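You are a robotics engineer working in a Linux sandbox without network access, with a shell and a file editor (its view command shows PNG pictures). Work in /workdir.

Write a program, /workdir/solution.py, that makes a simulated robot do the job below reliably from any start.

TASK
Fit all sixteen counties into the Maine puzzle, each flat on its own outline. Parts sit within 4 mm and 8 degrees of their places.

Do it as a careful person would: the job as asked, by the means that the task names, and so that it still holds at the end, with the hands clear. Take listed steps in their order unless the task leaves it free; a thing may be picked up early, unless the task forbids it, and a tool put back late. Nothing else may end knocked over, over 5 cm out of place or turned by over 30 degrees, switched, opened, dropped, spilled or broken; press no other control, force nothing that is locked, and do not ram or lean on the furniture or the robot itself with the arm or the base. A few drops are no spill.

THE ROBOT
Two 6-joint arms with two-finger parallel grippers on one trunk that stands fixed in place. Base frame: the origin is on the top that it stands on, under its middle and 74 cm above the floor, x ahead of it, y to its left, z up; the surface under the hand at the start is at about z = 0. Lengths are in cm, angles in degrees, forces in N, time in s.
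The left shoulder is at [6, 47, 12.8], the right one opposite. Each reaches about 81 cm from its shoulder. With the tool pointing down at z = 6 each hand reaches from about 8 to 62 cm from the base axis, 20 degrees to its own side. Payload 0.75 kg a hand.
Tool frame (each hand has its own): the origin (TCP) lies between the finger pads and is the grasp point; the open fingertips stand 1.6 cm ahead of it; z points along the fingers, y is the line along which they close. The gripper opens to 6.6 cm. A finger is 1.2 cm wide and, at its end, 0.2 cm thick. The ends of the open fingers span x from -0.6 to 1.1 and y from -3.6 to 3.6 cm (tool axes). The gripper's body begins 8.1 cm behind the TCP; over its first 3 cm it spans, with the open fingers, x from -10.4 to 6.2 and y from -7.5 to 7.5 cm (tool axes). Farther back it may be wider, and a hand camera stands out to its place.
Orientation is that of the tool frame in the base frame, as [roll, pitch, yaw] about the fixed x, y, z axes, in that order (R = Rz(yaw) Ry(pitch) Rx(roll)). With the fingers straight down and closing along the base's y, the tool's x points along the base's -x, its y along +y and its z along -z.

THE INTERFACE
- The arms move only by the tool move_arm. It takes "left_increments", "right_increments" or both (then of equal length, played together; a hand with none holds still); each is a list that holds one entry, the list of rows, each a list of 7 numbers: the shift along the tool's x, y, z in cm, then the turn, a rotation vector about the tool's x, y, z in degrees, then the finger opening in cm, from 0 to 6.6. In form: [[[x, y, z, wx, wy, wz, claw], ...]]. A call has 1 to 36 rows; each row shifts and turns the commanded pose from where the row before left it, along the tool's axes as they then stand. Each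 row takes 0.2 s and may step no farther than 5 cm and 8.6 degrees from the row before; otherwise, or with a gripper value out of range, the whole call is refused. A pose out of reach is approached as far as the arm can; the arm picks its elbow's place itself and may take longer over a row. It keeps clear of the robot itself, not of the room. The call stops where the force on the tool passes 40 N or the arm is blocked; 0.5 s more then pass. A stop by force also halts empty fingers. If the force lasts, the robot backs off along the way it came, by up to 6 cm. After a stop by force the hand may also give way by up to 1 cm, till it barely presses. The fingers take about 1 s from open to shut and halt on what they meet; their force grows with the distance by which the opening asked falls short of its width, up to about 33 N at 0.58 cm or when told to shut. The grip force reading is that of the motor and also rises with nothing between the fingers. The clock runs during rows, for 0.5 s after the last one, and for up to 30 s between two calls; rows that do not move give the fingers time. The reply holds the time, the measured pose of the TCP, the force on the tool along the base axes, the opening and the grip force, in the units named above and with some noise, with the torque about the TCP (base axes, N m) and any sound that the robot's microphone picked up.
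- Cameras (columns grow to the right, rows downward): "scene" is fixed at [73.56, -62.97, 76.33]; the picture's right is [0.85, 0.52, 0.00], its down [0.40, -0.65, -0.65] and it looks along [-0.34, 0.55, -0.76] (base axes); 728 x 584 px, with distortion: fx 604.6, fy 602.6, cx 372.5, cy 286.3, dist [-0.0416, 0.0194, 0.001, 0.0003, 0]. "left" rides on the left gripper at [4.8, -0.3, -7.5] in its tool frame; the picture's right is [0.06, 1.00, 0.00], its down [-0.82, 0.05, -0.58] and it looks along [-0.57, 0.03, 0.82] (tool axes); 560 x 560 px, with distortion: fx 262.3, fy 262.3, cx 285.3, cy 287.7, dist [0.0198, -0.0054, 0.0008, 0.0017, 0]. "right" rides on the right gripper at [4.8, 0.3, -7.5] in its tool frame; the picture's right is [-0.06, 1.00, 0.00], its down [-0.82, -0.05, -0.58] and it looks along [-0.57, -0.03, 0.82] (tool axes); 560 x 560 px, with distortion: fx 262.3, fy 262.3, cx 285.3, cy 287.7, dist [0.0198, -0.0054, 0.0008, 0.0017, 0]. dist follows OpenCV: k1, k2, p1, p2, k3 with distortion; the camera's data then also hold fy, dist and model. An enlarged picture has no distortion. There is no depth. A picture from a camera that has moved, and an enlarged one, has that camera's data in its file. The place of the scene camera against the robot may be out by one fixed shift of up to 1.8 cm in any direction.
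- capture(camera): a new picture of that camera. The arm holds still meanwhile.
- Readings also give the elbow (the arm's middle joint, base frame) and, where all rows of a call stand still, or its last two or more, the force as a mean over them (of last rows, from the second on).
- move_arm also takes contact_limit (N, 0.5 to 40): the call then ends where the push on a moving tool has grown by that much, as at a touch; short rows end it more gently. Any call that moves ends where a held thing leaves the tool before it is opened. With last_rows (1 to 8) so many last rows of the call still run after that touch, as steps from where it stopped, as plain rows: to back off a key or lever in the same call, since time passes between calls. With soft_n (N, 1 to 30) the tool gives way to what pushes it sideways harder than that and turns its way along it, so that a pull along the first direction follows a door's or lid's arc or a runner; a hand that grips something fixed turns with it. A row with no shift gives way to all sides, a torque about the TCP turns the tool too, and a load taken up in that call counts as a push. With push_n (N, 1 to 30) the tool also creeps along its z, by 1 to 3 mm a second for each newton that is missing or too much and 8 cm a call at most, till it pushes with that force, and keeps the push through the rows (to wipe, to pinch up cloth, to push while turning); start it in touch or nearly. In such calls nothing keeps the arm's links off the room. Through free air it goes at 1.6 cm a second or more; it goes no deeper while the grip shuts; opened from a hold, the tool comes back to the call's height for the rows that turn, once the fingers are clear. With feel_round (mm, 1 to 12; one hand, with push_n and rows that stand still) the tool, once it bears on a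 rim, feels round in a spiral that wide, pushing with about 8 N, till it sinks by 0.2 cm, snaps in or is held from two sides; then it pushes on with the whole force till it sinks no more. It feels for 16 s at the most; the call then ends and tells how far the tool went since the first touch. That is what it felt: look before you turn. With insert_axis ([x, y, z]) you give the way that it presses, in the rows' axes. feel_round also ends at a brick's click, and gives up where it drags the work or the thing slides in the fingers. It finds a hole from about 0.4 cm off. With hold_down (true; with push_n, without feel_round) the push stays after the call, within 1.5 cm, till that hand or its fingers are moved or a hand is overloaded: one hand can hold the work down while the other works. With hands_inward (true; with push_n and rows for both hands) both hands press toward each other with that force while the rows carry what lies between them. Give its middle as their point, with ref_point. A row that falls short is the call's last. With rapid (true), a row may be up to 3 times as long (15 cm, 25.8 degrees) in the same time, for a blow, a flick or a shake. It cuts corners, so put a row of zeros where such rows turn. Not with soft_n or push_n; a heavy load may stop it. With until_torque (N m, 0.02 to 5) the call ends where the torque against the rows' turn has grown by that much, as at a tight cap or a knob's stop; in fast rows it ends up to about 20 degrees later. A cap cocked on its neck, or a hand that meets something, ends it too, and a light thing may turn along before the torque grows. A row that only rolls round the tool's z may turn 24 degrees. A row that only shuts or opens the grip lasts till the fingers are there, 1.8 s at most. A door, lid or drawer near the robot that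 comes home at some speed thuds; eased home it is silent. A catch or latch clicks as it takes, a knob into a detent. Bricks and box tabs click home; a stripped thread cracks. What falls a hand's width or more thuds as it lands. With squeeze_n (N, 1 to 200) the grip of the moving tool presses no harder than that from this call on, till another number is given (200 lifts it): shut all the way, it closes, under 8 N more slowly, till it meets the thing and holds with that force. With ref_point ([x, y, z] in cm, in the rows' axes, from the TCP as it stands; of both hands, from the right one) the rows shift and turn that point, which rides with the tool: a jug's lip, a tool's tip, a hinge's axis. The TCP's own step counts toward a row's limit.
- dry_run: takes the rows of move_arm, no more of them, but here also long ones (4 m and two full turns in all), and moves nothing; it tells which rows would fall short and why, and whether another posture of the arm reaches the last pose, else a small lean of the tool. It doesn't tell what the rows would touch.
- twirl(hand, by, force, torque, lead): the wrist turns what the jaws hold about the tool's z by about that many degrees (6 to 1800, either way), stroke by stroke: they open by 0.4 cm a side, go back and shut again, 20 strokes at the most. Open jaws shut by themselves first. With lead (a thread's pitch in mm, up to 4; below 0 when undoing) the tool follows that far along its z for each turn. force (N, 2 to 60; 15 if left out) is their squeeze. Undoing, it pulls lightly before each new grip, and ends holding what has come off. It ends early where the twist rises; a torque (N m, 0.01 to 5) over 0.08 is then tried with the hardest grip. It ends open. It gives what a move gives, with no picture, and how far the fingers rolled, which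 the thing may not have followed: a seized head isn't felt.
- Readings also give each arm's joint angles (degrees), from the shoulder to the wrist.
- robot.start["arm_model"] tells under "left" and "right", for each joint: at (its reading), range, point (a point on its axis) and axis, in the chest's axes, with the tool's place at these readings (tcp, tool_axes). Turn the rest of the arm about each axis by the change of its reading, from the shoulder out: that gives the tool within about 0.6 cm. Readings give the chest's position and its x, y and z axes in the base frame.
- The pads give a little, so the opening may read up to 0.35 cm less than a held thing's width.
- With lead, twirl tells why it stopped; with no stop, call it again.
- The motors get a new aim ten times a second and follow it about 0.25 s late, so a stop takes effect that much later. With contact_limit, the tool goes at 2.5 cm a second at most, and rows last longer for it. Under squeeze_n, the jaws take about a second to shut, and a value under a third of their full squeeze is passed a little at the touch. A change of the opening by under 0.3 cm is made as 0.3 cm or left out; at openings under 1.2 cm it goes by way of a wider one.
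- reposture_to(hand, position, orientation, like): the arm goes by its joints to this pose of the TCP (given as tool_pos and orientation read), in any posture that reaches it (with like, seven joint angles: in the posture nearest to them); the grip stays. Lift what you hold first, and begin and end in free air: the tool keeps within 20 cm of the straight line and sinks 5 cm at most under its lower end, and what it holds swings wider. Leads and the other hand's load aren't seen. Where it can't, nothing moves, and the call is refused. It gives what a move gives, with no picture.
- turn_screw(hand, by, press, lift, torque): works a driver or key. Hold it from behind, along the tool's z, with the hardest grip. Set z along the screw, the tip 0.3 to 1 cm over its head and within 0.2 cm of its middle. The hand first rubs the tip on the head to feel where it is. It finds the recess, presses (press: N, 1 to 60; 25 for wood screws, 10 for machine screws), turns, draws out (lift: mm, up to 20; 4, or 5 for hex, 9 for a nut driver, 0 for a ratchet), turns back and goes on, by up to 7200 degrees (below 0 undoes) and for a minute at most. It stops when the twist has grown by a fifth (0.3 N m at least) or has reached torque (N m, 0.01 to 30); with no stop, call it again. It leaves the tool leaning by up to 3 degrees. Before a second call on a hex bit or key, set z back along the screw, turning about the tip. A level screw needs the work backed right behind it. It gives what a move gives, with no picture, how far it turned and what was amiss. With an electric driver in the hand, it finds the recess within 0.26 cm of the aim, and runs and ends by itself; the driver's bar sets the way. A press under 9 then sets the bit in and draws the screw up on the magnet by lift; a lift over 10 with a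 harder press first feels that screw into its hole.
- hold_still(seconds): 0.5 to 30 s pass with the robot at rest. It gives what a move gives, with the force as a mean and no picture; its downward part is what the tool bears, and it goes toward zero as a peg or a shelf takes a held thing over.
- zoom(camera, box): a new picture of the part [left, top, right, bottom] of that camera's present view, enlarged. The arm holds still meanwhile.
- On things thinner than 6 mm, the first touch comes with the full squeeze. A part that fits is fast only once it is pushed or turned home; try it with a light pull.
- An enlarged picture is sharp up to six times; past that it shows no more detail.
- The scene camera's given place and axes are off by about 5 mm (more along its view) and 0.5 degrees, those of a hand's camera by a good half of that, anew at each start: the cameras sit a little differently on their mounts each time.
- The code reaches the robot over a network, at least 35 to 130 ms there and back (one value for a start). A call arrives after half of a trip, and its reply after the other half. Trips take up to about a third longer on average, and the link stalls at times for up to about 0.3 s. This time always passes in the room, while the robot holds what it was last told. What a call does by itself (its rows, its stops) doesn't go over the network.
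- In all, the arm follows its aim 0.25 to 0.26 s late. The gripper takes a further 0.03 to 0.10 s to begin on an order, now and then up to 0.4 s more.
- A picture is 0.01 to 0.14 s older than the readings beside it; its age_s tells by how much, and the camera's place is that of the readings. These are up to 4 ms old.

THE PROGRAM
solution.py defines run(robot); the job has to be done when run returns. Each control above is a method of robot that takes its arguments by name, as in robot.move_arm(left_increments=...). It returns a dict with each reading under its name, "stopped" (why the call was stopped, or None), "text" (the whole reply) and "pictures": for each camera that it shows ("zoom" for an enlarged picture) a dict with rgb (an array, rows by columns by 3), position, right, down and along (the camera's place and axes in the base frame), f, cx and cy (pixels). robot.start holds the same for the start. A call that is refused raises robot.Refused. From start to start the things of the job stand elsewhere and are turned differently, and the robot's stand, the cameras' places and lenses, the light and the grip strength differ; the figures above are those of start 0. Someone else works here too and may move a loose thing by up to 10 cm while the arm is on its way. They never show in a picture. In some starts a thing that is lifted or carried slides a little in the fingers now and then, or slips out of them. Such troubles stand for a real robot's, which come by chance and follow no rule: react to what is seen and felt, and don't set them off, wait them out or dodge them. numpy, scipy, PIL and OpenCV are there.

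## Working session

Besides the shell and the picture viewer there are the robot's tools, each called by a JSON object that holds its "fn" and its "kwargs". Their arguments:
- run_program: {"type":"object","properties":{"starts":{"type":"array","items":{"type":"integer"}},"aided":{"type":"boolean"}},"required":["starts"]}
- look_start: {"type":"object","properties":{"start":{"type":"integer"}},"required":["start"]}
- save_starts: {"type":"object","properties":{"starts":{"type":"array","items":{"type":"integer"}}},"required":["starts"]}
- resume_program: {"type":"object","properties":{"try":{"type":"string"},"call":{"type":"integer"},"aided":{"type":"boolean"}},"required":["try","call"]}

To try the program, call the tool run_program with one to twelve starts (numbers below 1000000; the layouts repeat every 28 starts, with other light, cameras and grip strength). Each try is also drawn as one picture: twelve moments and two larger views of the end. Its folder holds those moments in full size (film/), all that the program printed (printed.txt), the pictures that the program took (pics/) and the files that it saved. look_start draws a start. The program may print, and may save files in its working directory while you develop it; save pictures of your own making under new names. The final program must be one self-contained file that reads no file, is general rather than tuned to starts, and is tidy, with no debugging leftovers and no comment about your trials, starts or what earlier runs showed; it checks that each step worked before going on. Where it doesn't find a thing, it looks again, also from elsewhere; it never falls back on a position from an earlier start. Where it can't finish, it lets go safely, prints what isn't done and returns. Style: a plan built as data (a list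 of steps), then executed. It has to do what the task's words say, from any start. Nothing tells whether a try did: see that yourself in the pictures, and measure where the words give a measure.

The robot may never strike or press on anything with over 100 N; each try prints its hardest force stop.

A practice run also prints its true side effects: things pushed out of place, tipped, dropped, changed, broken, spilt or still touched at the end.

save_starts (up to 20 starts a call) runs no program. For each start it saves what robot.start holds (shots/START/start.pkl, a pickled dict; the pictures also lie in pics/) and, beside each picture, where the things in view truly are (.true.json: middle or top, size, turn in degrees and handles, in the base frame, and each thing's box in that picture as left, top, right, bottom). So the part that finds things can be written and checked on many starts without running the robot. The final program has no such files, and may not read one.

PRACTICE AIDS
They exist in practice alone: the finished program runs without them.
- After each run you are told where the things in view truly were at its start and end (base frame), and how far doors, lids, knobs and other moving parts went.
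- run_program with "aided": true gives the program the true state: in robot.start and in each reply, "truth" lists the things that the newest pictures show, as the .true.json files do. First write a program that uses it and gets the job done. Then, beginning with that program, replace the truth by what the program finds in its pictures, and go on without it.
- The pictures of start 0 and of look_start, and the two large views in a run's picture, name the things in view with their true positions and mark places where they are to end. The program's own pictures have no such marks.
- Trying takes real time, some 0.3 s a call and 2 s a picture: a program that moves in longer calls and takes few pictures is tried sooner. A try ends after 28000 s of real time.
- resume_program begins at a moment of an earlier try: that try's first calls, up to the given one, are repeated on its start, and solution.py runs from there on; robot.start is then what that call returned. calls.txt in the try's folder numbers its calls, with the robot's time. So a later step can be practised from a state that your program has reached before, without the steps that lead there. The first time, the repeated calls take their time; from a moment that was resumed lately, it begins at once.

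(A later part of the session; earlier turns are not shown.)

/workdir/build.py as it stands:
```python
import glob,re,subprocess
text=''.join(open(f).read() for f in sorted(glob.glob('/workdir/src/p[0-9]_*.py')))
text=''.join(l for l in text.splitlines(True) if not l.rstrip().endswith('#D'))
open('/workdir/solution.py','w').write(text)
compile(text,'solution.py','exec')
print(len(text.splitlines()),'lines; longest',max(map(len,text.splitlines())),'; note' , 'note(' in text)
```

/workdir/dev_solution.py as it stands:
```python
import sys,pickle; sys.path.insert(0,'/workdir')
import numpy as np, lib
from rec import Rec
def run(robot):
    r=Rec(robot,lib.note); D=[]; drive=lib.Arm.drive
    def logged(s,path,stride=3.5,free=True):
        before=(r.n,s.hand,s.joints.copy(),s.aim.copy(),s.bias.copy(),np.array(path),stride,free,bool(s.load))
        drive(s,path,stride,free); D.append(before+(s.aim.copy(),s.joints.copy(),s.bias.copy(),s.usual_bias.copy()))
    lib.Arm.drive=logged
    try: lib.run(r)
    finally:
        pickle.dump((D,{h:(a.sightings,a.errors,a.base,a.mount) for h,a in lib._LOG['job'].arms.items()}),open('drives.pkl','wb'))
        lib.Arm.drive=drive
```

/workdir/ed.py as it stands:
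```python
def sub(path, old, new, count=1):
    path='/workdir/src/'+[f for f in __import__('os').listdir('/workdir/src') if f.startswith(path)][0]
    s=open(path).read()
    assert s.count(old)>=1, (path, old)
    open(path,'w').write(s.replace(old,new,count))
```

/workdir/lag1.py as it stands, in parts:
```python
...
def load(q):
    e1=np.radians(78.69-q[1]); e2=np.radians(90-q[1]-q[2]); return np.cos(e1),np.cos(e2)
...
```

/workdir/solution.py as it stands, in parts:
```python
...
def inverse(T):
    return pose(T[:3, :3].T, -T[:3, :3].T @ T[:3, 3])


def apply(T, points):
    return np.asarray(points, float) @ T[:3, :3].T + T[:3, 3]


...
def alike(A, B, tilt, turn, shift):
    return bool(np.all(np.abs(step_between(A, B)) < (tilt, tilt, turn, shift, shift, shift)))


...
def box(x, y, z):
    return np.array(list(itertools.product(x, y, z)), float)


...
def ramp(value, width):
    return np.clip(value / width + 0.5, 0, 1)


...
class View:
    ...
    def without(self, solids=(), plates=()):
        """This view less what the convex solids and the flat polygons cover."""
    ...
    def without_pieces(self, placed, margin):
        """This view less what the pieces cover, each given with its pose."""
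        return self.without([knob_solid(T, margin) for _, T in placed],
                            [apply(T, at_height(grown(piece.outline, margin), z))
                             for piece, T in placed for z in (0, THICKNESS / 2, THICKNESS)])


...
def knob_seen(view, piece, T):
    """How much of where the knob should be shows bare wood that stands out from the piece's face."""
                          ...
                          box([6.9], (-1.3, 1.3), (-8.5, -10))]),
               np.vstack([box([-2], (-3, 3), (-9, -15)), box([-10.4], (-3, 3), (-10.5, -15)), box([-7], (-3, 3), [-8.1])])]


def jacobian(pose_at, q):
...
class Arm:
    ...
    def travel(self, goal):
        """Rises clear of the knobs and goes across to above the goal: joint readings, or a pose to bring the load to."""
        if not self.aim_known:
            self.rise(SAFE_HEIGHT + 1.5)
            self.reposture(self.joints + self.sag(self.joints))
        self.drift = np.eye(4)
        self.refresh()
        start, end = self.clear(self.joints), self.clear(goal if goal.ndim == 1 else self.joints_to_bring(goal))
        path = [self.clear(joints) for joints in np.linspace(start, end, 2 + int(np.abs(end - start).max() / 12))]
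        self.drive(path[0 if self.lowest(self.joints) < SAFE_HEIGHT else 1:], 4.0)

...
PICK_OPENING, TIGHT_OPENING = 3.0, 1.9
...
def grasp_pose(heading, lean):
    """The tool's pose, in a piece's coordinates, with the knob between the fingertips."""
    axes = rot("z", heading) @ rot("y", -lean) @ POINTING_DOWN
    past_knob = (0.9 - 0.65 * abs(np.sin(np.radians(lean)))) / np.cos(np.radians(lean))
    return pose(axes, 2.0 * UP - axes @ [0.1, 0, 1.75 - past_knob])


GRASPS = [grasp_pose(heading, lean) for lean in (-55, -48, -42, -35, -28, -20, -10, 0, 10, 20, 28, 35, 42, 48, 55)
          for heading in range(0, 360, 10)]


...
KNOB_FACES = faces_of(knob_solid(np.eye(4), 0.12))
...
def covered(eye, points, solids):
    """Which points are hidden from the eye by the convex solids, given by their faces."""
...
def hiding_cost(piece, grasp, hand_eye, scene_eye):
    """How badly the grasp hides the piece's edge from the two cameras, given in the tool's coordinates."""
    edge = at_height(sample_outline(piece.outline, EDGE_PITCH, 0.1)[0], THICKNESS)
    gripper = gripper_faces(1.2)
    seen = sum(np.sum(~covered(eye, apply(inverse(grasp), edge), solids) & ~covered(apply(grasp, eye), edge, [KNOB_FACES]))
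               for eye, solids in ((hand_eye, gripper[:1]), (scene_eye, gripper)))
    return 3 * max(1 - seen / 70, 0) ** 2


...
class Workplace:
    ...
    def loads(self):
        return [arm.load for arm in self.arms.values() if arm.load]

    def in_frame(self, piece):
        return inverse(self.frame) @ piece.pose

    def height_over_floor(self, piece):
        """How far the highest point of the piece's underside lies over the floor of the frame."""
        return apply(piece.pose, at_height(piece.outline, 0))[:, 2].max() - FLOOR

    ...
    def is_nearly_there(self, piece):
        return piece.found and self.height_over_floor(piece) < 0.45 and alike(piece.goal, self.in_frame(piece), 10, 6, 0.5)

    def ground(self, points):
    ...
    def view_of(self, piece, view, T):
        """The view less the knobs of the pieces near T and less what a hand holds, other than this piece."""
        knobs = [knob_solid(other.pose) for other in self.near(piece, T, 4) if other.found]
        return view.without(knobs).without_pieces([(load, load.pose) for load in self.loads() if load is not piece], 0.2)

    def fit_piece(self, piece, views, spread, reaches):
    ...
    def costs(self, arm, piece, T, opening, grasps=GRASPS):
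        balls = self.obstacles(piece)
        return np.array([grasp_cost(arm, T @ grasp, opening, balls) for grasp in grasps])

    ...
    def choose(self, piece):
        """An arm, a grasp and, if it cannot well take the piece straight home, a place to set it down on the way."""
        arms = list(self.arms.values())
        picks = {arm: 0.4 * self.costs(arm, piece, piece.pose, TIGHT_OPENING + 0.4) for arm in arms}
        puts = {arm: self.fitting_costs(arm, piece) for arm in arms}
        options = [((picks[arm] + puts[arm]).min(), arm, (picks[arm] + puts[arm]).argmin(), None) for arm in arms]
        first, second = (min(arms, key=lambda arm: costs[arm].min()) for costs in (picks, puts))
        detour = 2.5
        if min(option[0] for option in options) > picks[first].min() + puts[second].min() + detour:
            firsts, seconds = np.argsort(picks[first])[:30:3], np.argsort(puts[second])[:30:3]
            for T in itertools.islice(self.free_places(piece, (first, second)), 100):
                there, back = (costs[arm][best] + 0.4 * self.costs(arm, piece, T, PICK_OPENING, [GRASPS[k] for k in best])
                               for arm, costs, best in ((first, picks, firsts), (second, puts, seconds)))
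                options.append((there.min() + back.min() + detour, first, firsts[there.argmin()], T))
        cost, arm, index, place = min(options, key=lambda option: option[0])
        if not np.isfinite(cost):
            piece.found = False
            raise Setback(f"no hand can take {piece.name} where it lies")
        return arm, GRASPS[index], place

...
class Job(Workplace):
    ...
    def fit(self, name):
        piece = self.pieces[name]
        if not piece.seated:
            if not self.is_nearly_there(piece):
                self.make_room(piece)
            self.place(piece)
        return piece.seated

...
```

```bash
cd /workdir && cat src/p2_vision.py
```

```text
# ------------------------------------------------------------------------------------------------ vision

# The range of hue and the range of saturation of each paint.
PAINTS = {"pink": (-42, 8, 0.13, 0.7), "red": (-9, 12, 0.40, 1.1), "orange": (11, 33, 0.40, 1.1),
          "yellow": (38, 66, 0.38, 1.1), "green": (95, 158, 0.20, 1.1), "teal": (158, 188, 0.28, 1.1),
          "purple": (235, 320, 0.13, 1.1), "blue": (165, 228, 0.08, 1.1), "wood": (20, 43, 0.15, 0.75)}
WHITE = 350
FINE = (0.18, 0.12, 0.08)
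EDGE_PITCH = 0.12


def ramp(value, width):
    return np.clip(value / width + 0.5, 0, 1)


def toned(rgb, gains):
    """The colours times the gains, which count less toward white."""
    return np.float32(WHITE * gains * rgb / (WHITE + (gains - 1) * rgb))


def paint_likeness(rgb, colour, faded=False):
    """How surely each pixel shows that paint, from 0 to 1; faded also takes in what glare makes of it."""
    low, high, pale, strong = PAINTS[colour]
    hsv = cv2.cvtColor(np.float32(rgb).reshape(-1, 1, 3), cv2.COLOR_RGB2HSV).reshape(np.shape(rgb))
    hue_margin = (high - low) / 2 + 6 * faded - np.abs(wrapped(hsv[..., 0] - (high + low) / 2))
    saturation_margin = np.minimum(hsv[..., 1] - pale * (0.45 if faded else 1), strong - hsv[..., 1])
    return ramp(hue_margin, 4) * ramp(saturation_margin, 0.06) * ramp(hsv[..., 2] - (90 if colour == "blue" else 25), 20)


def painted(colour):
    """A likeness that takes in every face with that paint."""
    return lambda rgb, deep: paint_likeness(rgb, colour)


def same_face(colour):
    """A likeness that keeps to one face with that paint; brightness counts less than tint."""
    def likeness(rgb, deep):
        glare = 20 + 0.3 * deep.max(-1, keepdims=True)
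        ratio = np.log((rgb + glare) / (deep + glare))
        brightness = ratio.mean(-1)
        tint = np.linalg.norm(ratio - brightness[..., None], axis=-1)
        possible = (paint_likeness(deep, colour, faded=True) > 0.3) | (deep.min(-1) > 215)
        return possible / (1 + (brightness / 0.25) ** 2 + (tint / 0.12) ** 2)

    return likeness


class View:
    """An undistorted picture and the pose of its camera (x right, y down, z along the view)."""

    def __init__(self, picture, camera_pose, gains):
        self.image = toned(picture["rgb"], gains)
        self.focal, self.centre = picture["f"], np.array([picture["cx"], picture["cy"]])
        self.pose = camera_pose
        self.size = np.array(self.image.shape[1::-1])
        self.hidden = np.zeros(self.image.shape[:2], np.uint8)

    @property
    def eye(self):
        return self.pose[:3, 3]

    def project(self, points):
        local = (points - self.eye) @ self.pose[:3, :3]
        return self.focal * local[..., :2] / np.maximum(local[..., 2:], 0.5) + self.centre

    def scale(self, point):
        """Pixels to a centimetre at that point."""
        return self.focal / max((point - self.eye) @ self.pose[:3, 2], 5.0)

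    def colours(self, pixels):
        return cv2.remap(self.image, np.float32(pixels), None, cv2.INTER_LINEAR, borderMode=cv2.BORDER_REPLICATE)

    def shows(self, pixels):
        return cv2.remap(self.hidden, np.float32(pixels), None, cv2.INTER_NEAREST, borderValue=1) == 0

    def without(self, solids=(), plates=()):
        """This view less what the convex solids and the flat polygons cover."""
        view = copy.copy(self)
        view.hidden = self.hidden.copy()
        for shapes, outline_of in ((solids, cv2.convexHull), (plates, np.asarray)):
            for corners in shapes:
                corners = corners[(corners - self.eye) @ self.pose[:3, 2] > 0.5]
                if len(corners) > 2:
                    cv2.fillPoly(view.hidden, [outline_of(np.int32(np.round(self.project(corners))))], 1)
        return view

    def without_pieces(self, placed, margin):
        """This view less what the pieces cover, each given with its pose."""
        return self.without([knob_solid(T, margin) for _, T in placed],
                            [apply(T, at_height(grown(piece.outline, margin), z))
                             for piece, T in placed for z in (0, THICKNESS / 2, THICKNESS)])


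def grid_points(low, high, pitch, z):
    x, y = np.meshgrid(np.arange(low[0], high[0], pitch), np.arange(low[1], high[1], pitch))
    return np.dstack([x, y, np.full_like(x, z, float)])


def knob_solid(T, margin=0.08):
    ring = np.array([rot("z", angle)[:2, 0] for angle in range(0, 360, 45)]) * (KNOB_RADIUS + margin)
    return apply(T, np.vstack([at_height(ring, THICKNESS), at_height(ring, KNOB_TOP + margin)]))


def match_edges(view, T, points, directions, reach, likeness):
    """Seeks each edge point of the thing at T within reach of where the picture should show it.

    The thing lies to the left of the directions, and likeness tells its colour from what is beside it, given the
    colour a little way inside; without a likeness the edge is a printed line. Returns the points that were found,
    their pixels, the edge's normals there, and how many points were in view.
    """
    world = apply(T, points)
    pixels = view.project(world)
    if len(points) == 0 or not view.shows(pixels[None]).any():
        return np.zeros((0, 3)), np.zeros((0, 2)), np.zeros((0, 2)), 0
    seen = view.shows(pixels[None])[0]
    points, directions, world, pixels = points[seen], directions[seen], world[seen], pixels[seen]
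    along = unit(view.project(world + 0.01 * directions @ T[:3, :3].T) - pixels)
    normals = np.c_[-along[:, 1], along[:, 0]]
    scale = view.scale(np.median(world, 0))
    span = max(2.5, reach * scale)
    pitch = max(0.5, span / 14)
    count = int(span / pitch) + 7
    offsets = np.arange(-count, count + 1) * pitch
    scan = pixels[:, None] + offsets[:, None] * normals[:, None]
    profile = np.mean([view.colours(scan + side * along[:, None]) for side in (-1.5, 0, 1.5)], 0)
    inner, outer = np.roll(profile, 5, 1), np.roll(profile, -5, 1)
    if likeness:
        sharpness = np.linalg.norm(gaussian_filter1d(profile, 1.5, axis=1, order=1), axis=2)
        deep = np.median(profile[:, :5], 1)[:, None]
        past_a_line = view.colours(scan + max(4.5, 0.2 * scale) * normals[:, None])
        inside, outside = likeness(inner, deep), np.maximum(likeness(outer, deep), likeness(past_a_line, deep))
        contrast = np.clip(inside - outside, 0, 1) * (inside > 0.35)
        score = np.minimum(sharpness / 6, 1 + sharpness / 60) * contrast
    else:
        brightness = profile[..., :2].mean(2)
        sharpness = gaussian_filter1d(brightness, 2.0, axis=1, order=2) / (brightness.max(1, keepdims=True) + 10)
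        on_wood = np.minimum(inner[..., 0] - inner[..., 2], outer[..., 0] - outer[..., 2]) > 8
        score = sharpness * 60 * on_wood
    peak = (sharpness >= np.roll(sharpness, 1, 1)) & (sharpness > np.roll(sharpness, -1, 1))
    open_view = view.shows(scan)
    open_view &= np.roll(open_view, 4, 1) & np.roll(open_view, -4, 1)
    score = score * (peak & open_view & (np.abs(offsets) <= span)) / (1 + 0.5 * (offsets / span) ** 2)
    best = np.clip(score.argmax(1), 1, len(offsets) - 2)
    row = np.arange(len(best))
    before, at, after = (sharpness[row, best + k] for k in (-1, 0, 1))
    offset = offsets[best] + 0.5 * pitch * np.clip((before - after) / (before - 2 * at + after - 1e-9), -1, 1)
    found = score[row, best] > 0.15
    return points[found], (pixels + offset[:, None] * normals)[found], normals[found], int(open_view[:, count].sum())


class Fit:
    """Moves a pose until the edges of a thing lie on those in the pictures.

    The spread (three angles, three lengths) tells how far the pose may stray from the guess, about and along the
    axes of the pivot, which is given in the thing's own coordinates. share is the part of the edges in view that
    were met, count their number.
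    """

    def __init__(self, edges, views, guess, spread, reaches, pivot=np.eye(4)):
        start = moving = guess @ pivot
        back = inverse(pivot)
        prior = np.diag(1 / np.square(spread))
        for reach in reaches:
            matches = [(view, *found) for view in views for found in edges(view, moving @ back, reach)]
            tolerance = max(0.015, reach / 5)
            for _ in range(3):
                slopes, misses, pixel = self.linearise(matches, moving, back)
                spreads = np.maximum(tolerance, 0.4 * pixel)
                weights = 0.2 / (spreads ** 2 + misses ** 2)
                self.information = slopes.T @ (slopes * weights[:, None])
                pull = slopes.T @ (weights * misses) + prior @ step_between(start, moving)
                moving = stepped(moving, -np.linalg.solve(self.information + prior, pull))
        self.pose = moving @ back
        self.count = int((np.abs(misses) < np.maximum(0.045, 1.2 * pixel)).sum())
        self.in_view = sum(match[-1] for match in matches)
        self.share = self.count / max(1, self.in_view)

    def good(self, share, count):
        return self.share > share and self.count >= count

    @staticmethod
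    def linearise(matches, moving, back):
        """Each edge point's miss in cm, its slopes against a step of the pose, and the size of a pixel there."""
        slopes, misses, pixel = [np.zeros((0, 6))], [np.zeros(0)], [np.zeros(0)]
        for view, points, pixels, normals, _ in matches:
            points = apply(back, points)
            relative = inverse(view.pose) @ moving
            seen = apply(relative, points)
            depth = np.maximum(seen[:, 2], 0.5)
            ray = seen[:, :2] / depth[:, None]
            gradient = np.c_[normals, -(normals * ray).sum(1)] @ relative[:3, :3]
            slopes.append(np.c_[np.radians(np.cross(points, gradient)), gradient])
            misses.append(((ray - (pixels - view.centre) / view.focal) * normals).sum(1) * depth)
            pixel.append(depth / view.focal)
        return np.vstack(slopes), np.concatenate(misses), np.concatenate(pixel)


def raised(samples, z):
    return at_height(samples[0], z), at_height(samples[1], 0)


RIM_EDGE = raised(sample_outline(RIM[::-1], 0.3, 0.15), FRAME_TOP)
OUTER_EDGE = raised(sample_outline(FRAME, 0.5, 0.3), FRAME_TOP)
PRINTED_LINES = raised(sample_segments(CORNERS[BORDERS[:, 0]], CORNERS[BORDERS[:, 1]], 0.3, 0.15), FLOOR)
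BOARD = grid_points(-MAT_HALF + 2, MAT_HALF - 2, 1.0, 0).reshape(-1, 3)
MAT_SPOTS = BOARD[signed_distance(FRAME, BOARD) > 3] + MAT_TOP * UP


def frame_edges(view, T, reach):
    """The edge finder for the frame.

    The light can wipe out the printed lines and the top edge of a side that faces the camera, so these are sought
    only close by and count only where they are found.
    """
    points, directions = OUTER_EDGE
    facing = (np.cross(directions, UP) * (apply(inverse(T), view.eye) - points)).sum(1) > 0
    blue = painted("blue") if reach > 0.5 else same_face("blue")
    found = [match_edges(view, T, *edge, reach, blue) for edge in (RIM_EDGE, (points[~facing], directions[~facing]))]
    if reach <= 0.2:
        for edge, likeness in ((PRINTED_LINES, None), ((points[facing], directions[facing]), blue)):
            *matches, _ = match_edges(view, T, *edge, reach, likeness)
            found.append((*matches, len(matches[0])))
    return found


def locate_camera(views, frame, spread, reaches, edges=frame_edges):
    """Finds the pose of the camera that took the views, by the frame that they show."""
    fit = Fit(edges, views, frame, spread, reaches, pivot=inverse(frame) @ views[0].pose)
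    fit.pose = frame @ inverse(fit.pose) @ views[0].pose
    return fit


def spot_frame(view, low, high):
    """The frame's rough pose within that rectangle, by its pattern of blue and wood on grey, and a score."""
    pitch, half = 0.5, 23
    pixels = view.project(grid_points(np.subtract(low, half), np.add(high, half), pitch, FRAME_TOP))
    level = np.log(view.colours(pixels) + 20)
    features = np.dstack([level[..., 2] - level[..., 0], 0.5 * level[..., 1]])
    cells = grid_points((-half, -half), (half + 0.1, half + 0.1), pitch, 0)
    pattern = np.zeros(cells.shape[:2] + (2,), np.float32)
    pattern[signed_distance(FRAME, cells) < 0] = 0.25, 0.25
    pattern[signed_distance(RIM, cells) < 0] = -0.3, 0.25
    counted = np.float32((np.abs(cells[..., 0]) < 16) & (np.abs(cells[..., 1]) < 16.5))
    best = -1.0, None
    for yaw in range(0, 360, 3):
        turn = cv2.getRotationMatrix2D((half / pitch, half / pitch), -yaw, 1)
        template, mask = (cv2.warpAffine(layer, turn, counted.shape, flags=cv2.INTER_NEAREST)
                          for layer in (pattern, counted))
        scores = np.nan_to_num(cv2.matchTemplate(features, template, cv2.TM_CCOEFF_NORMED, mask=mask), posinf=0)
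        _, score, _, place = cv2.minMaxLoc(scores)
        if score > best[0]:
            best = score, flat_pose(*(np.add(low, pitch * np.array(place))), 0, yaw)
    return best[1], best[0]


def piece_edges(piece):
    """The edge finder for the top of a piece."""
    edge = raised(sample_outline(piece.outline, EDGE_PITCH, 0.1), THICKNESS)

    def edges(view, T, reach):
        view = view.without([knob_solid(T, 0.08 + reach / 3)])
        return [match_edges(view, T, *edge, reach, same_face(piece.colour))]

    return edges


def puzzle_edges(pieces, frame):
    """The edge finder for the frame together with the pieces that lie in it."""
    def edges(view, T, reach):
        placed = [(piece, T @ inverse(frame) @ piece.pose) for piece in pieces]
        found = frame_edges(view.without_pieces(placed, 0.1 + reach / 2), T, reach)
        view = view.without([knob_solid(place, 0.08 + reach / 3) for _, place in placed])
        for piece, place in placed:
            for points, *rest in piece_edges(piece)(view, place, reach):
                found.append((apply(inverse(T) @ place, points), *rest))
        return found

    return edges


def spot_piece(view, piece, low, high, z, pitch, count, turned=180):
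    """The likeliest poses of the piece in that rectangle at height z, by the run of the edges and the paint within.

    They lie apart, or are turned against each other by more than turned.
    """
    pitch = max(pitch, piece.radius / 28)
    cells = grid_points(low, high, pitch / 2, z + THICKNESS)
    pixels = view.project(cells)
    rgb, shown = (cv2.blur(np.float32(layer), (2, 2))[::2, ::2] for layer in (view.colours(pixels), view.shows(pixels)))
    across, along = (cv2.Sobel(np.log(rgb + 40), -1, *axis) / 4 for axis in ((1, 0), (0, 1)))
    weight = cv2.erode(shown, np.ones((3, 3))) / ((across ** 2 + along ** 2).sum(2) + 0.08 ** 2)
    paint = (paint_likeness(rgb, piece.colour) + paint_likeness(rgb, piece.colour, faded=True)) / 2
    evidence = np.dstack([(along ** 2 - across ** 2).sum(2) * weight, -2 * (across * along).sum(2) * weight, paint * shown])
    half = int(piece.radius / pitch) + 2
    points, directions = sample_outline(piece.outline, pitch / 2, 0.1)
    inner = sample_outline(grown(piece.outline, -0.3), pitch / 2, 0.1)[0]
    found = []
    for yaw in np.linspace(0, 360, 3 * half, endpoint=False):
        turn = rot("z", yaw)[:2, :2]
        template = np.zeros((2 * half + 1, 2 * half + 1, 3), np.float32)
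        run = 2 * (np.arctan2(directions[:, 1], directions[:, 0]) + np.radians(yaw))
        for layer, (places, values) in enumerate([(points, np.cos(run)), (points, np.sin(run)), (inner, 0.5)]):
            columns, rows = np.int32(np.round(places @ turn.T / pitch)).T + half
            np.add.at(template[..., layer], (rows, columns), values / len(places))
        scores = cv2.matchTemplate(np.float32(evidence), template, cv2.TM_CCORR)
        for _ in range(count):
            _, score, _, (column, row) = cv2.minMaxLoc(scores)
            found.append((score, flat_pose(*cells[2 * (row + half), 2 * (column + half), :2], z, yaw)))
            cv2.circle(scores, (column, row), int(2 / pitch), 0, -1)
    distinct = []
    for score, T in sorted(found, key=lambda item: -item[0]):
        if score > 0.35 and len(distinct) < count and all(
                np.linalg.norm(T[:2, 3] - other[:2, 3]) > 2 or abs(wrapped(yaw_of(T) - yaw_of(other))) > turned
                for other in distinct):
            distinct.append(T)
    return distinct


def recognise(view, piece, planes, tilt):
    """The best fit of the piece to what lies near the origin of one of these planes, tilted about that much, or None.

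    A fit that is free to tilt can take the side of the piece for a part of its top.
    """
    margin, fits = np.full(2, piece.radius + 3), []
    for plane in planes:
        local = copy.copy(view)
        local.pose = inverse(plane) @ view.pose
        doubt = tilt + tilt_of(plane) / 3
        fits += [Fit(piece_edges(piece), [view], plane @ guess, (doubt, doubt, 10, 1, 1, 0.3), reaches + FINE)
                 for guess in spot_piece(local, piece, -margin, margin, 0, 0.08, 4, 15)
                 for reaches in ((0.5, 0.35, 0.25), (0.2,))]
    return max(fits, key=lambda fit: (fit.share + 0.2 * knob_seen(view, piece, fit.pose)) * (fit.count > 20), default=None)


def knob_seen(view, piece, T):
    """How much of where the knob should be shows bare wood that stands out from the piece's face."""
    knob = view.project(apply(T, box((-0.3, 0, 0.3), (-0.3, 0, 0.3), np.linspace(1.0, KNOB_TOP - 0.2, 6))))[None]
    face = view.project(apply(T, at_height(sample_outline(grown(piece.outline, -0.3), 0.2, 0)[0], THICKNESS)))[None]
    knob, face = view.colours(knob)[view.shows(knob)], view.colours(face)[view.without([knob_solid(T)]).shows(face)]
    if len(knob) == 0 or len(face) == 0:
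        return 0.0
    return np.mean(paint_likeness(knob, "wood") * (same_face(piece.colour)(knob, np.median(face, 0)[None]) < 0.6))
```

```bash
cd /workdir && cut -c1-150 src/p1_model.py; cat lib.py rec.py digest.py chk.py
```

```text
"""Fits the sixteen counties into the Maine puzzle.

Poses are 4x4 matrices. The world's origin lies on the table under the middle of the frame as it is first seen,
x points to the map's east, y to its north, z up. Lengths are in cm, angles in degrees.
"""
import contextlib
import copy
import functools
import itertools

import cv2
import numpy as np
from scipy.ndimage import gaussian_filter1d
from scipy.optimize import least_squares
from scipy.spatial import ConvexHull
from scipy.spatial.transform import Rotation

# ---------------------------------------------------------------------------------------------- geometry

UP = np.array([0.0, 0.0, 1.0])


def rot(axis, degrees):
    c, s = np.cos(np.radians(degrees)), np.sin(np.radians(degrees))
    return np.array({"x": [[1, 0, 0], [0, c, -s], [0, s, c]],
                     "y": [[c, 0, s], [0, 1, 0], [-s, 0, c]],
                     "z": [[c, -s, 0], [s, c, 0], [0, 0, 1]]}[axis], float)


def from_rotvec(vector):
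    return cv2.Rodrigues(np.radians(np.asarray(vector, float)))[0]


def to_rotvec(matrix):
    return Rotation.from_matrix(matrix[:3, :3]).as_rotvec(degrees=True)


def pose(rotation=np.eye(3), position=(0, 0, 0)):
    result = np.eye(4)
    result[:3, :3], result[:3, 3] = rotation, position
    return result


def flat_pose(x, y, z, yaw):
    return pose(rot("z", yaw), (x, y, z))


def inverse(T):
    return pose(T[:3, :3].T, -T[:3, :3].T @ T[:3, 3])


def apply(T, points):
    return np.asarray(points, float) @ T[:3, :3].T + T[:3, 3]


def shifted(T, shift):
    return pose(T[:3, :3], T[:3, 3] + shift)


def lifted(T, height):
    return shifted(T, height * UP)


def stepped(T, step):
    """T turned by step[:3] and shifted by step[3:], both in its own axes."""
    return T @ pose(from_rotvec(step[:3]), step[3:])


def step_between(A, B):
    change = inverse(A) @ B
    return np.r_[to_rotvec(change), change[:3, 3]]


def alike(A, B, tilt, turn, shift):
    return bool(np.all(np.abs(step_between(A, B)) < (tilt, tilt, turn, shift, shift, shift)))


def yaw_of(T):
    return np.degrees(np.arctan2(T[1, 0] - T[0, 1], T[0, 0] + T[1, 1]))


def tilt_of(T):
    return np.degrees(np.arccos(np.clip(T[2, 2], -1, 1)))


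def wrapped(angle):
    return (angle + 180) % 360 - 180


def unit(vectors):
    return vectors / (np.linalg.norm(vectors, axis=-1, keepdims=True) + 1e-12)


def at_height(points, z):
    return np.c_[points, np.full(len(points), z, float)]


def box(x, y, z):
    return np.array(list(itertools.product(x, y, z)), float)


def outward_normals(polygon):
    along = unit(np.roll(polygon, -1, 0) - polygon)
    return np.c_[along[:, 1], -along[:, 0]]


def grown(polygon, margin):
    after = outward_normals(polygon)
    before = np.roll(after, 1, 0)
    return polygon + margin * (after + before) / (1 + (after * before).sum(1))[:, None]


def area_and_centroid(polygon):
    following = np.roll(polygon, -1, 0)
    cross = polygon[:, 0] * following[:, 1] - polygon[:, 1] * following[:, 0]
    return cross.sum() / 2, ((polygon + following) * cross[:, None]).sum(0) / (3 * cross.sum())


def counterclockwise(polygon):
    return polygon if area_and_centroid(polygon)[0] > 0 else polygon[::-1]


def signed_distance(polygon, points):
    """Distance of each point from the polygon's outline, negative inside."""
    side = np.roll(polygon, -1, 0) - polygon
    offset = points[..., None, :2] - polygon
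    share = np.clip((offset * side).sum(-1) / (side ** 2).sum(-1), 0, 1)
    distance = np.linalg.norm(offset - share[..., None] * side, axis=-1).min(-1)
    straddles = (offset[..., 1] < 0) != (offset[..., 1] < side[:, 1])
    to_the_left = offset[..., 0] < offset[..., 1] * side[:, 0] / (side[:, 1] + 1e-12)
    return np.where((straddles & to_the_left).sum(-1) % 2 == 1, -distance, distance)


def sample_segments(starts, ends, spacing, margin):
    """Points along the segments, and the direction of the segment at each."""
    points, directions = [], []
    for start, end in zip(starts, ends):
        length = np.linalg.norm(end - start)
        count = max(1, int(round((length - 2 * margin) / spacing)))
        places = margin + (np.arange(count) + 0.5) / count * (length - 2 * margin)
        points.append(start + places[:, None] * unit(end - start))
        directions.append(np.tile(unit(end - start), (count, 1)))
    return np.vstack(points), np.vstack(directions)


def sample_outline(polygon, spacing, margin):
    return sample_segments(polygon, np.roll(polygon, -1, 0), spacing, margin)


# -------------------------------------------------------------------------------------------- the puzzle

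MAT_TOP, FLOOR, FRAME_TOP = 0.6, 1.35, 1.9
MAT_HALF = np.array([44.0, 16.75])
THICKNESS, KNOB_TOP, KNOB_RADIUS = 0.72, 2.6, 0.55

# Corners of the map: the first 31 run round the state, the others lie where counties meet.
CORNERS = 0.095 * np.array([
    [-13, -4, -3, 5, 39, 65, 66, 84, 83, 98, 111, 85, 61, 39, 21, 17, 20, -1, -26, -51, -71, -91, -108, -108,
     -111, -95, -87, -76, -69, -57, -54, -39, 7, 7, 30, 31, 55, 61, 45, 35, 17, -13, -16, 11, 5, -31, -39, -19,
     -53, -61, -73, -89, -78, -57, -49, -28, -21, -6, -81, -55, -91, 57],
    [161, 159, 147, 140, 153, 132, 33, 25, 3, -4, -27, -49, -61, -73, -57, -69, -95, -107, -119, -123, -135,
     -161, -135, -104, 4, 5, 25, 37, 61, 89, 105, 93, 93, 79, 79, 19, 25, 5, -1, -29, -39, -33, -11, -3, 35,
     -13, 39, -39, -39, -1, 4, -35, -53, -53, -85, -85, -67, -71, -85, -97, -109, -21]]).T
COUNTIES = {
    "Aroostook": ("pink", [30, 0, 1, 2, 3, 4, 5, 6, 36, 35, 34, 33, 32, 31, 29]),
    "Piscataquis": ("teal", [31, 32, 33, 44, 43, 42, 45, 46]),
    "Somerset": ("red", [29, 31, 46, 45, 42, 41, 47, 48, 49, 50, 26, 27, 28]),
    "Penobscot": ("yellow", [33, 34, 35, 36, 37, 38, 39, 40, 41, 42, 43, 44]),
    "Washington": ("orange", [36, 6, 7, 8, 9, 10, 11, 12, 61, 38, 37]),
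    "Hancock": ("green", [38, 61, 12, 13, 14, 40, 39]),
    "Waldo": ("pink", [41, 40, 14, 15, 57, 56, 47]),
    "Knox": ("purple", [57, 15, 16, 17]),
    "Lincoln": ("orange", [56, 57, 17, 18, 55]),
    "Sagadahoc": ("green", [54, 55, 18, 19, 59]),
    "Kennebec": ("yellow", [48, 47, 56, 55, 54, 53]),
    "Androscoggin": ("orange", [52, 53, 54, 59, 58]),
    "Cumberland": ("pink", [58, 59, 19, 20, 60]),
    "York": ("yellow", [23, 60, 20, 21, 22]),
    "Oxford": ("green", [24, 25, 51, 52, 58, 60, 23]),
    "Franklin": ("purple", [25, 26, 50, 49, 48, 53, 52, 51]),
}
RIM = grown(counterclockwise(CORNERS[:31]), 0.06)
FRAME = np.array([[-12.5, -16.5], [12.5, -16.5], [12.5, 16.5], [-12.5, 16.5]])
MAT = FRAME / FRAME[2] * MAT_HALF
BORDERS = np.array(sorted({tuple(sorted(pair)) for _, ring in COUNTIES.values()
                           for pair in zip(ring, ring[1:] + ring[:1]) if max(pair) > 30}))
# The order of fitting, and the shift from its outline at which each county leaves most room for those to come.
# The far counties come first, while no knobs stand in the way of a hand that has to lean to reach them.
LEANINGS = {
    "York": (0.0, -0.1), "Oxford": (-0.06, -0.06), "Cumberland": (-0.08, -0.09), "Sagadahoc": (-0.01, -0.07),
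    "Lincoln": (-0.04, -0.1), "Knox": (-0.05, -0.1), "Androscoggin": (-0.12, -0.12), "Aroostook": (0.0, 0.07),
    "Washington": (0.01, -0.05), "Hancock": (0.05, 0.0), "Penobscot": (0.06, -0.02), "Piscataquis": (0.06, 0.11),
    "Somerset": (0.08, 0.14), "Waldo": (0.03, 0.03), "Kennebec": (0.09, 0.08), "Franklin": (0.0, 0.0),
}


class Setback(Exception):
    """Something did not go as meant, and the step has to start again."""


class Piece:
    """A county. Its own origin lies on its underside, below the knob.

    home and goal are given in the frame's coordinates. pose is where it was last known to be, and found tells
    whether it is still believed to be there.
    """

    def __init__(self, name):
        self.name = name
        self.colour, ring = COUNTIES[name]
        outline = grown(counterclockwise(CORNERS[ring]), -0.045)
        self.area, knob = area_and_centroid(outline)
        self.outline = outline - knob
        self.radius = np.linalg.norm(self.outline, axis=1).max()
        self.home = flat_pose(*knob, FLOOR, 0)
        self.goal = shifted(self.home, [*LEANINGS[name], 0])
        self.pose, self.found, self.seated = None, False, False

    def surroundings(self, margin, T=None):
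        return (self.pose if T is None else T)[:3, 3] + (self.radius + margin) * box((-1, 1), (-1, 1), [0])

    def footprint(self, T=None):
        return apply(self.pose if T is None else T, at_height(self.outline, 0))[:, :2]
import pickle,json,time,glob,os
for _f in sorted(glob.glob('/workdir/src/p[0-9]_*.py')): exec(compile(open(_f).read(),_f,'exec'))
np.set_printoptions(suppress=True,precision=3,linewidth=220)
def picpose(p):
    R=np.array([p['right'],p['down'],p['along']]).T; u,_,v=np.linalg.svd(R); return pose(u@v,p['position'])
def truth_frame(T):
    f=T['puzzle frame']; return flat_pose(*f['centre'][:2],0,f['yaw'])
def truth_piece(T,p):
    t=T[p.name.lower()+' piece']; mid=(p.outline.max(0)+p.outline.min(0))/2
    R=rot('z',t['yaw']); return inverse(truth_frame(T))@pose(R,np.array(t['centre'][:2]+[t['foot_top_z'][0]])-R@np.r_[mid,0])
def draw_piece(im,v,p,T,col=(255,255,255),k=1):
    for z in (0,THICKNESS):
        cv2.polylines(im,[np.int32(16*(k*(v.project(apply(T,at_height(p.outline,z)))+.5)-.5))],True,col,1,cv2.LINE_AA,4)
    cv2.polylines(im,[cv2.convexHull(np.int32(16*(k*(v.project(knob_solid(T,0))+.5)-.5)))],True,col,1,cv2.LINE_AA,4)
def bgr(v): return np.ascontiguousarray(np.uint8(np.clip(v.image,0,255))[...,::-1])
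def sheet(ims,n,path='/workdir/view/a.png',w=400):
    ims=[cv2.resize(i,(w,w*ims[0].shape[0]//ims[0].shape[1]),interpolation=cv2.INTER_AREA) for i in ims]; ims+=[ims[0]*0]*(-len(ims)%n)
    cv2.imwrite(path,np.vstack([np.hstack(ims[i:i+n]) for i in range(0,len(ims),n)]))
_LOG={'f':None,'r':None,'n':0}
def brief(T): return np.r_[T[:3,3],yaw_of(T),tilt_of(T)].round(2)
def note(*a,pic=None):
    if _LOG['f'] is None: return
    tag=''
    if pic:
        v,items=pic; _LOG['n']+=1; tag=f" <{_LOG['n']}>"; im=bgr(v); im[v.hidden>0]=im[v.hidden>0]*.6+[0,0,60]
        for p,T in items: draw_piece(im,v,p,T)
        os.makedirs('dbg',exist_ok=True); job=_LOG.get('job'); w=copy.copy(v); w.image=cv2.imencode('.png',np.uint8(np.clip(v.image*.8,0,255)))[1]; w.hidden=cv2.imencode('.png',v.hidden)[1]
        pickle.dump((w.__dict__,[(p.name,T) for p,T in items],job.frame,{n:p.pose for n,p in job.pieces.items()},a[:1]),open(f"dbg/{_LOG['n']:03d}.pkl",'wb')); cv2.imwrite(f"dbg/{_LOG['n']:03d}.jpg",im)
    if a or tag: print(f"[{_LOG['r'].n}]",*[np.array2string(x,precision=2,max_line_width=200,separator=' ').replace('  ',' ') if isinstance(x,np.ndarray) else x for x in a],tag,file=_LOG['f'],flush=True)
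def start_log(r,job): _LOG.update(f=open('log.txt','w'),r=r,n=0,job=job)
def load_dbg(run,k):
    d,items,frame,poses,a=pickle.load(open(f'/workdir/runs/{run}/dbg/{k:03d}.pkl','rb')); v=View.__new__(View); v.__dict__.update(d)
    v.image=np.float32(cv2.imdecode(v.image,-1))/.8; v.hidden=cv2.imdecode(v.hidden,-1)
    job=Job.__new__(Job); job.frame=frame; job.pieces={n:Piece(n) for n in COUNTIES}
    for n,T in poses.items(): job.pieces[n].pose=T
    return v,[(job.pieces[n],T) for n,T in items],job,a
def draw_matches(v,edges,T,reach=.08,k=2):
    im=cv2.resize(bgr(v),None,fx=k,fy=k,interpolation=cv2.INTER_CUBIC); im[cv2.resize(v.hidden,None,fx=k,fy=k,interpolation=0)>0]//=2
    for (pts,px,nr,n),col in zip(edges(v,T,reach),((255,0,0),(0,0,255))):
        for a,b in zip(v.project(apply(T,pts)),px):
            cv2.circle(im,tuple(np.int32((k*(b+.5)-.5)*16)),24,col,-1,cv2.LINE_AA,4); cv2.circle(im,tuple(np.int32((k*(a+.5)-.5)*16)),10,(255,255,255),-1,cv2.LINE_AA,4)
    return im
"""Development recorder: logs replies."""
class Rec:
    def __init__(s, robot, note=print):
        s._r = robot; s.start = robot.start; s.Refused = robot.Refused; s.n = 0; s.clock = 0; s.last = None; s.note = note; s.replies = []
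    def __getattr__(s, name):
        f = getattr(s._r, name)
        def call(**k):
            rep = f(**k); s.n += 1; s.last = rep
            if 'clock' in rep: s.clock = rep['clock']
            if rep.get('stopped'): s.note('STOP', name, rep['stopped'])
            return rep
        return call
import sys,re,glob
for pat in sys.argv[1:]:
  for d in sorted(glob.glob(f'runs/{pat}*')):
    try: L=open(f'{d}/log.txt').read().splitlines()
    except OSError: continue
    out=[]; n=0; last=0
    for l in L:
        if '=====' in l: n+=1
        if 'STOP' in l or 'SETBACK' in l or 'BIAS' in l or '] room' in l: out.append('\n    '+l[:170]+'\n  ')
        m=re.match(r'\[(\d+)\] STEP (\w+) (?:(\w+) )?(True|False) (\d+)',l)
        if m and (int(m[1])>last or m[4]=='False'):
            out.append(f"{m[3][:4] if m[2]=='fit' else m[2][:4]}{'' if m[4]=='True' else ':FAIL'}{'x%d'%n if n>1 else ''}+{int(m[1])-last}"); n=0; last=int(m[1])
    print(d[5:],' '.join(out),'total',last)
# usage: chk.py "fx fy | x y yaw ..." in the truth list's order
from lib import *
import sys
ORD='Aroostook Somerset Piscataquis Penobscot Washington Oxford Franklin Hancock Kennebec Waldo Cumberland York Androscoggin Lincoln Sagadahoc'.split()
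def rel(n):
    p=Piece(n); m=p.home[:2,3]+(p.outline.max(0)+p.outline.min(0))/2; return np.array([-m[1],m[0]])
if len(sys.argv)==1: print(' '.join(f'{n[:4]}({rel(n)[0]:.1f},{rel(n)[1]:.1f})' for n in ORD))
for a in sys.argv[1:]:
    v=np.array(a.split(),float).reshape(-1,2); print(' '.join(f'{n[:4]}{np.linalg.norm(x-v[0]-rel(n))*10:.1f}' for n,x in zip(ORD,v[1:])))
```

```bash
cd /workdir && cat > /tmp/e.py <<'EOF'
from ed import sub
sub('p2','''    return ramp(hue_margin, 4) * ramp(saturation_margin, 0.06) * ramp(hsv[..., 2] - (90 if colour == "blue" else 25), 20)
''','''    brightness_margin = hsv[..., 2] - (90 if colour == "blue" else 25)
    return ramp(hue_margin, 4) * ramp(saturation_margin, 0.06) * ramp(brightness_margin, 20)
''')
sub('p2','''    evidence = np.dstack([(along ** 2 - across ** 2).sum(2) * weight, -2 * (across * along).sum(2) * weight, paint * shown])
''','''    evidence = np.dstack([(along ** 2 - across ** 2).sum(2) * weight, -2 * (across * along).sum(2) * weight,
                          paint * shown])
''')
sub('p2','''    return max(fits, key=lambda fit: (fit.share + 0.2 * knob_seen(view, piece, fit.pose)) * (fit.count > 20), default=None)
''','''    return max(fits, default=None,
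               key=lambda fit: (fit.share + 0.2 * knob_seen(view, piece, fit.pose)) * (fit.count > 20))
''')
sub('p3','''               np.vstack([box([-2], (-3, 3), (-9, -15)), box([-10.4], (-3, 3), (-10.5, -15)), box([-7], (-3, 3), [-8.1])])]
''','''               np.vstack([box([-2], (-3, 3), (-9, -15)), box([-10.4], (-3, 3), (-10.5, -15)),
                          box([-7], (-3, 3), [-8.1])])]
''')
sub('p3','''"""Rises clear of the knobs and goes across to above the goal: joint readings, or a pose to bring the load to."""''','''"""Rises clear of the knobs and goes across to above the goal: joint readings, or a pose for the load."""''')
sub('p4','''    seen = sum(np.sum(~covered(eye, apply(inverse(grasp), edge), solids) & ~covered(apply(grasp, eye), edge, [KNOB_FACES]))
''','''    seen = sum(np.sum(~covered(eye, apply(inverse(grasp), edge), solids)
                      & ~covered(apply(grasp, eye), edge, [KNOB_FACES]))
''')
sub('p5','''        return piece.found and self.height_over_floor(piece) < 0.45 and alike(piece.goal, self.in_frame(piece), 10, 6, 0.5)
''','''        return (piece.found and self.height_over_floor(piece) < 0.45
                and alike(piece.goal, self.in_frame(piece), 10, 6, 0.5))
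''')
sub('p5','''        return view.without(knobs).without_pieces([(load, load.pose) for load in self.loads() if load is not piece], 0.2)
''','''        held = [(load, load.pose) for load in self.loads() if load is not piece]
        return view.without(knobs).without_pieces(held, 0.2)
''')
sub('p5','''                there, back = (costs[arm][best] + 0.4 * self.costs(arm, piece, T, PICK_OPENING, [GRASPS[k] for k in best])
''','''                there, back = (costs[arm][best] + 0.4 * self.costs(arm, piece, T, PICK_OPENING, GRASPS[best])
''')
sub('p4','''GRASPS = [grasp_pose(heading, lean) for lean in (-55, -48, -42, -35, -28, -20, -10, 0, 10, 20, 28, 35, 42, 48, 55)
          for heading in range(0, 360, 10)]
''','''GRASPS = np.array([grasp_pose(heading, lean)
                   for lean in (-55, -48, -42, -35, -28, -20, -10, 0, 10, 20, 28, 35, 42, 48, 55)
                   for heading in range(0, 360, 10)])
''')
EOF
PYTHONPATH=. python /tmp/e.py && python build.py && cp dev_solution.py solution.py; python -m pyflakes --version 2>&1 | head -1
```

```text
1596 lines; longest 120 ; note False
python3.13: No module named pyflakes
```

{"fn": "run_program", "kwargs": {"starts": [1010,1027]}}

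```text
start 1010: the program ran to its end; ended at 925 s after 794 calls; force stops 0; side effects: none; picture: runs/027_start1010/film.png
truly, at the start (base frame, cm): puzzle frame middle [49.5, 7.0, 1.3], turned 90.0 degrees; aroostook piece middle [57.8, -22.0, 1.9], turned 76.0 degrees; somerset piece middle [48.4, 46.8, 1.9], turned 41.0 degrees; piscataquis piece middle [36.8, -10.7, 1.9], turned 86.0 degrees; penobscot piece middle [51.1, 27.9, 1.9], turned 114.0 degrees; washington piece middle [31.4, -22.9, 1.7], turned 134.0 degrees; oxford piece middle [35.2, 33.4, 1.9], turned -66.0 degrees; franklin piece middle [52.1, -33.0, 1.9], turned 64.0 degrees; hancock piece middle [30.1, 42.9, 1.6], turned 124.0 degrees; kennebec piece middle [62.6, -29.9, 1.9], turned 55.0 degrees; waldo piece middle [33.8, 24.1, 1.9], turned -155.0 degrees; cumberland piece middle [53.1, -10.8, 1.9], turned 92.0 degrees; york piece middle [60.3, 35.0, 1.9], turned 53.0 degrees; androscoggin piece middle [60.7, -10.4, 1.9], turned 122.0 degrees; lincoln piece middle [64.7, 27.2, 1.9], turned 25.0 degrees; sagadahoc piece middle [34.8, -35.3, 1.9], turned 83.0 degrees
truly, at the end (base frame, cm): puzzle frame middle [49.6, 7.0, 1.3], turned 90.0 degrees; aroostook piece middle [40.9, 7.5, 2.6], turned 90.0 degrees; somerset piece middle [46.9, 2.4, 2.6], turned 90.0 degrees; piscataquis piece middle [45.7, 5.8, 2.6], turned 90.0 degrees; penobscot piece middle [47.7, 9.3, 2.6], turned 91.0 degrees; washington piece middle [50.9, 14.5, 2.6], turned 90.0 degrees; oxford piece middle [54.5, -2.0, 2.6], turned 90.0 degrees; franklin piece middle [50.9, 0.1, 2.6], turned 90.0 degrees; hancock piece middle [53.1, 10.8, 2.6], turned 90.0 degrees; kennebec piece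 middle [55.4, 3.6, 2.6], turned 90.0 degrees; waldo piece middle [54.5, 7.1, 2.6], turned 90.0 degrees; cumberland piece middle [60.2, 0.2, 2.6], turned 90.0 degrees; york piece middle [62.3, -1.5, 2.6], turned 90.0 degrees; androscoggin piece middle [56.8, 0.8, 2.6], turned 90.0 degrees; lincoln piece middle [58.5, 5.7, 2.6], turned 90.0 degrees; sagadahoc piece middle [59.4, 3.2, 2.6], turned 90.0 degrees
All sixteen counties are in place.

start 1027: the program ran to its end; ended at 911 s after 762 calls; force stops 0; side effects: none; picture: runs/027_start1027/film.png
truly, at the start (base frame, cm): puzzle frame middle [49.9, 7.5, 1.3], turned 91.0 degrees; aroostook piece middle [58.7, -21.4, 1.9], turned 77.0 degrees; somerset piece middle [53.3, 44.8, 1.9], turned 63.0 degrees; piscataquis piece middle [42.8, -14.6, 1.9], turned 105.0 degrees; penobscot piece middle [48.6, 30.9, 1.9], turned -178.0 degrees; washington piece middle [19.9, -21.1, 1.3], turned 26.0 degrees; oxford piece middle [34.6, 33.7, 1.9], turned -36.0 degrees; franklin piece middle [52.2, -34.9, 1.9], turned -156.0 degrees; hancock piece middle [38.9, 42.9, 1.9], turned 89.0 degrees; kennebec piece middle [60.5, -35.2, 1.9], turned -65.0 degrees; waldo piece middle [35.4, 23.6, 1.9], turned -36.0 degrees; cumberland piece middle [53.7, -10.2, 1.9], turned 93.0 degrees; york piece middle [65.2, 31.8, 1.9], turned 28.0 degrees; androscoggin piece middle [60.6, -11.1, 1.9], turned -89.0 degrees; lincoln piece middle [62.1, 25.0, 1.9], turned 111.0 degrees; sagadahoc piece middle [35.9, -35.3, 1.9], turned -144.0 degrees
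truly, at the end (base frame, cm): puzzle frame middle [49.9, 7.5, 1.3], turned 91.0 degrees; aroostook piece middle [41.3, 7.9, 2.6], turned 91.0 degrees; somerset piece middle [47.3, 2.8, 2.6], turned 91.0 degrees; piscataquis piece middle [46.1, 6.2, 2.6], turned 91.0 degrees; penobscot piece middle [48.0, 9.7, 2.6], turned 91.0 degrees; washington piece middle [51.1, 15.0, 2.6], turned 91.0 degrees; oxford piece middle [55.0, -1.5, 2.6], turned 91.0 degrees; franklin piece middle [51.4, 0.5, 2.6], turned 91.0 degrees; hancock piece middle [53.4, 11.3, 2.6], turned 90.0 degrees; kennebec piece middle [55.7, 4.1, 2.6], turned 90.0 degrees; waldo piece middle [54.9, 7.7, 2.6], turned 90.0 degrees; cumberland piece middle [60.6, 0.9, 2.6], turned 91.0 degrees; york piece middle [62.7, -0.8, 2.6], turned 90.0 degrees; androscoggin piece middle [57.3, 1.3, 2.6], turned 91.0 degrees; lincoln piece middle [58.9, 6.2, 2.6], turned 90.0 degrees; sagadahoc piece middle [59.9, 3.8, 2.6], turned 91.0 degrees
All sixteen counties are in place.
```

```bash
cd /workdir && python digest.py 027
```

```text
027_start1010 park+2 find+6 bala+2 cali+26 bala+3 cali+26 surv+19 Yorkx2+67 Oxfox2+46 Cumb+30 Sagax2+50 Linc+37 Knoxx2+49 Andr+33 revi+9 Aroo+28 Washx2+54 Hanc+30 Peno+32 Pisc+33 Some+40 revi+15 Wald+26 
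    [663] room 0.035 {'Androscoggin': np.float64(0.064), 'Somerset': np.float64(0.005), 'Waldo': np.float64(0.028)} 
   Kennx2+50 Fran+44 revi+18 revi+17 park+2 total 794
027_start1027 park+2 find+6 bala+2 cali+26 bala+3 cali+26 surv+19 Yorkx2+44 Oxfo+28 Cumb+33 Sagax2+44 Linc+28 Knox+37 Andrx2+52 revi+9 Aroo+32 Washx2+53 Hanc+38 Peno+31 Pisc+28 Some+31 revi+15 Wald+42 Kennx2+48 Fran+48 revi+18 revi+17 park+2 total 762
```

View /workdir/runs/027_start1010/film.png

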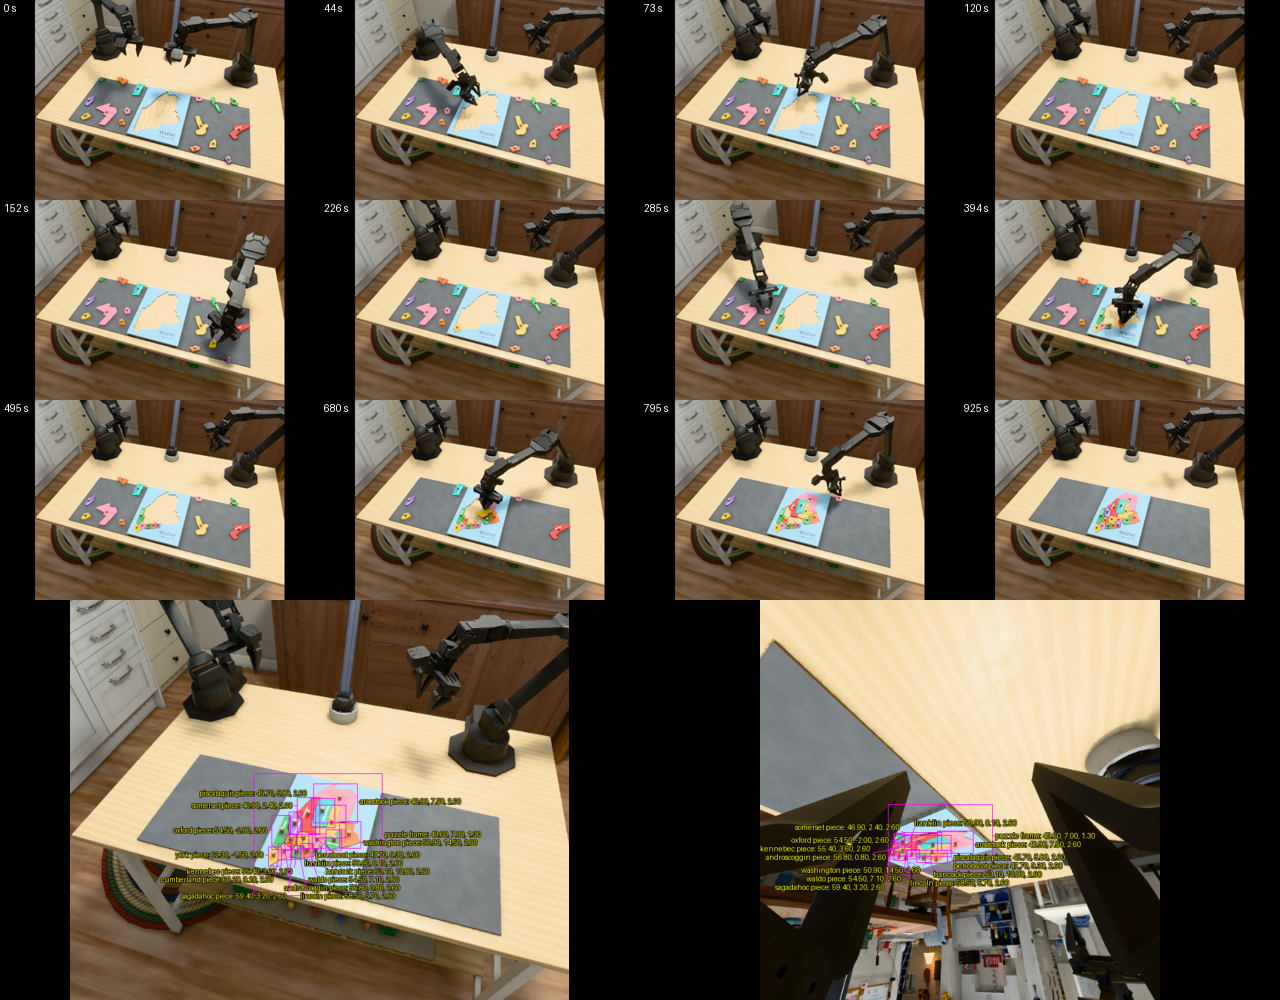

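```bash
cd /workdir && cp -r src src_v6 && python build.py && cp solution.py solution_v6.py
```

```text
1596 lines; longest 120 ; note False
```

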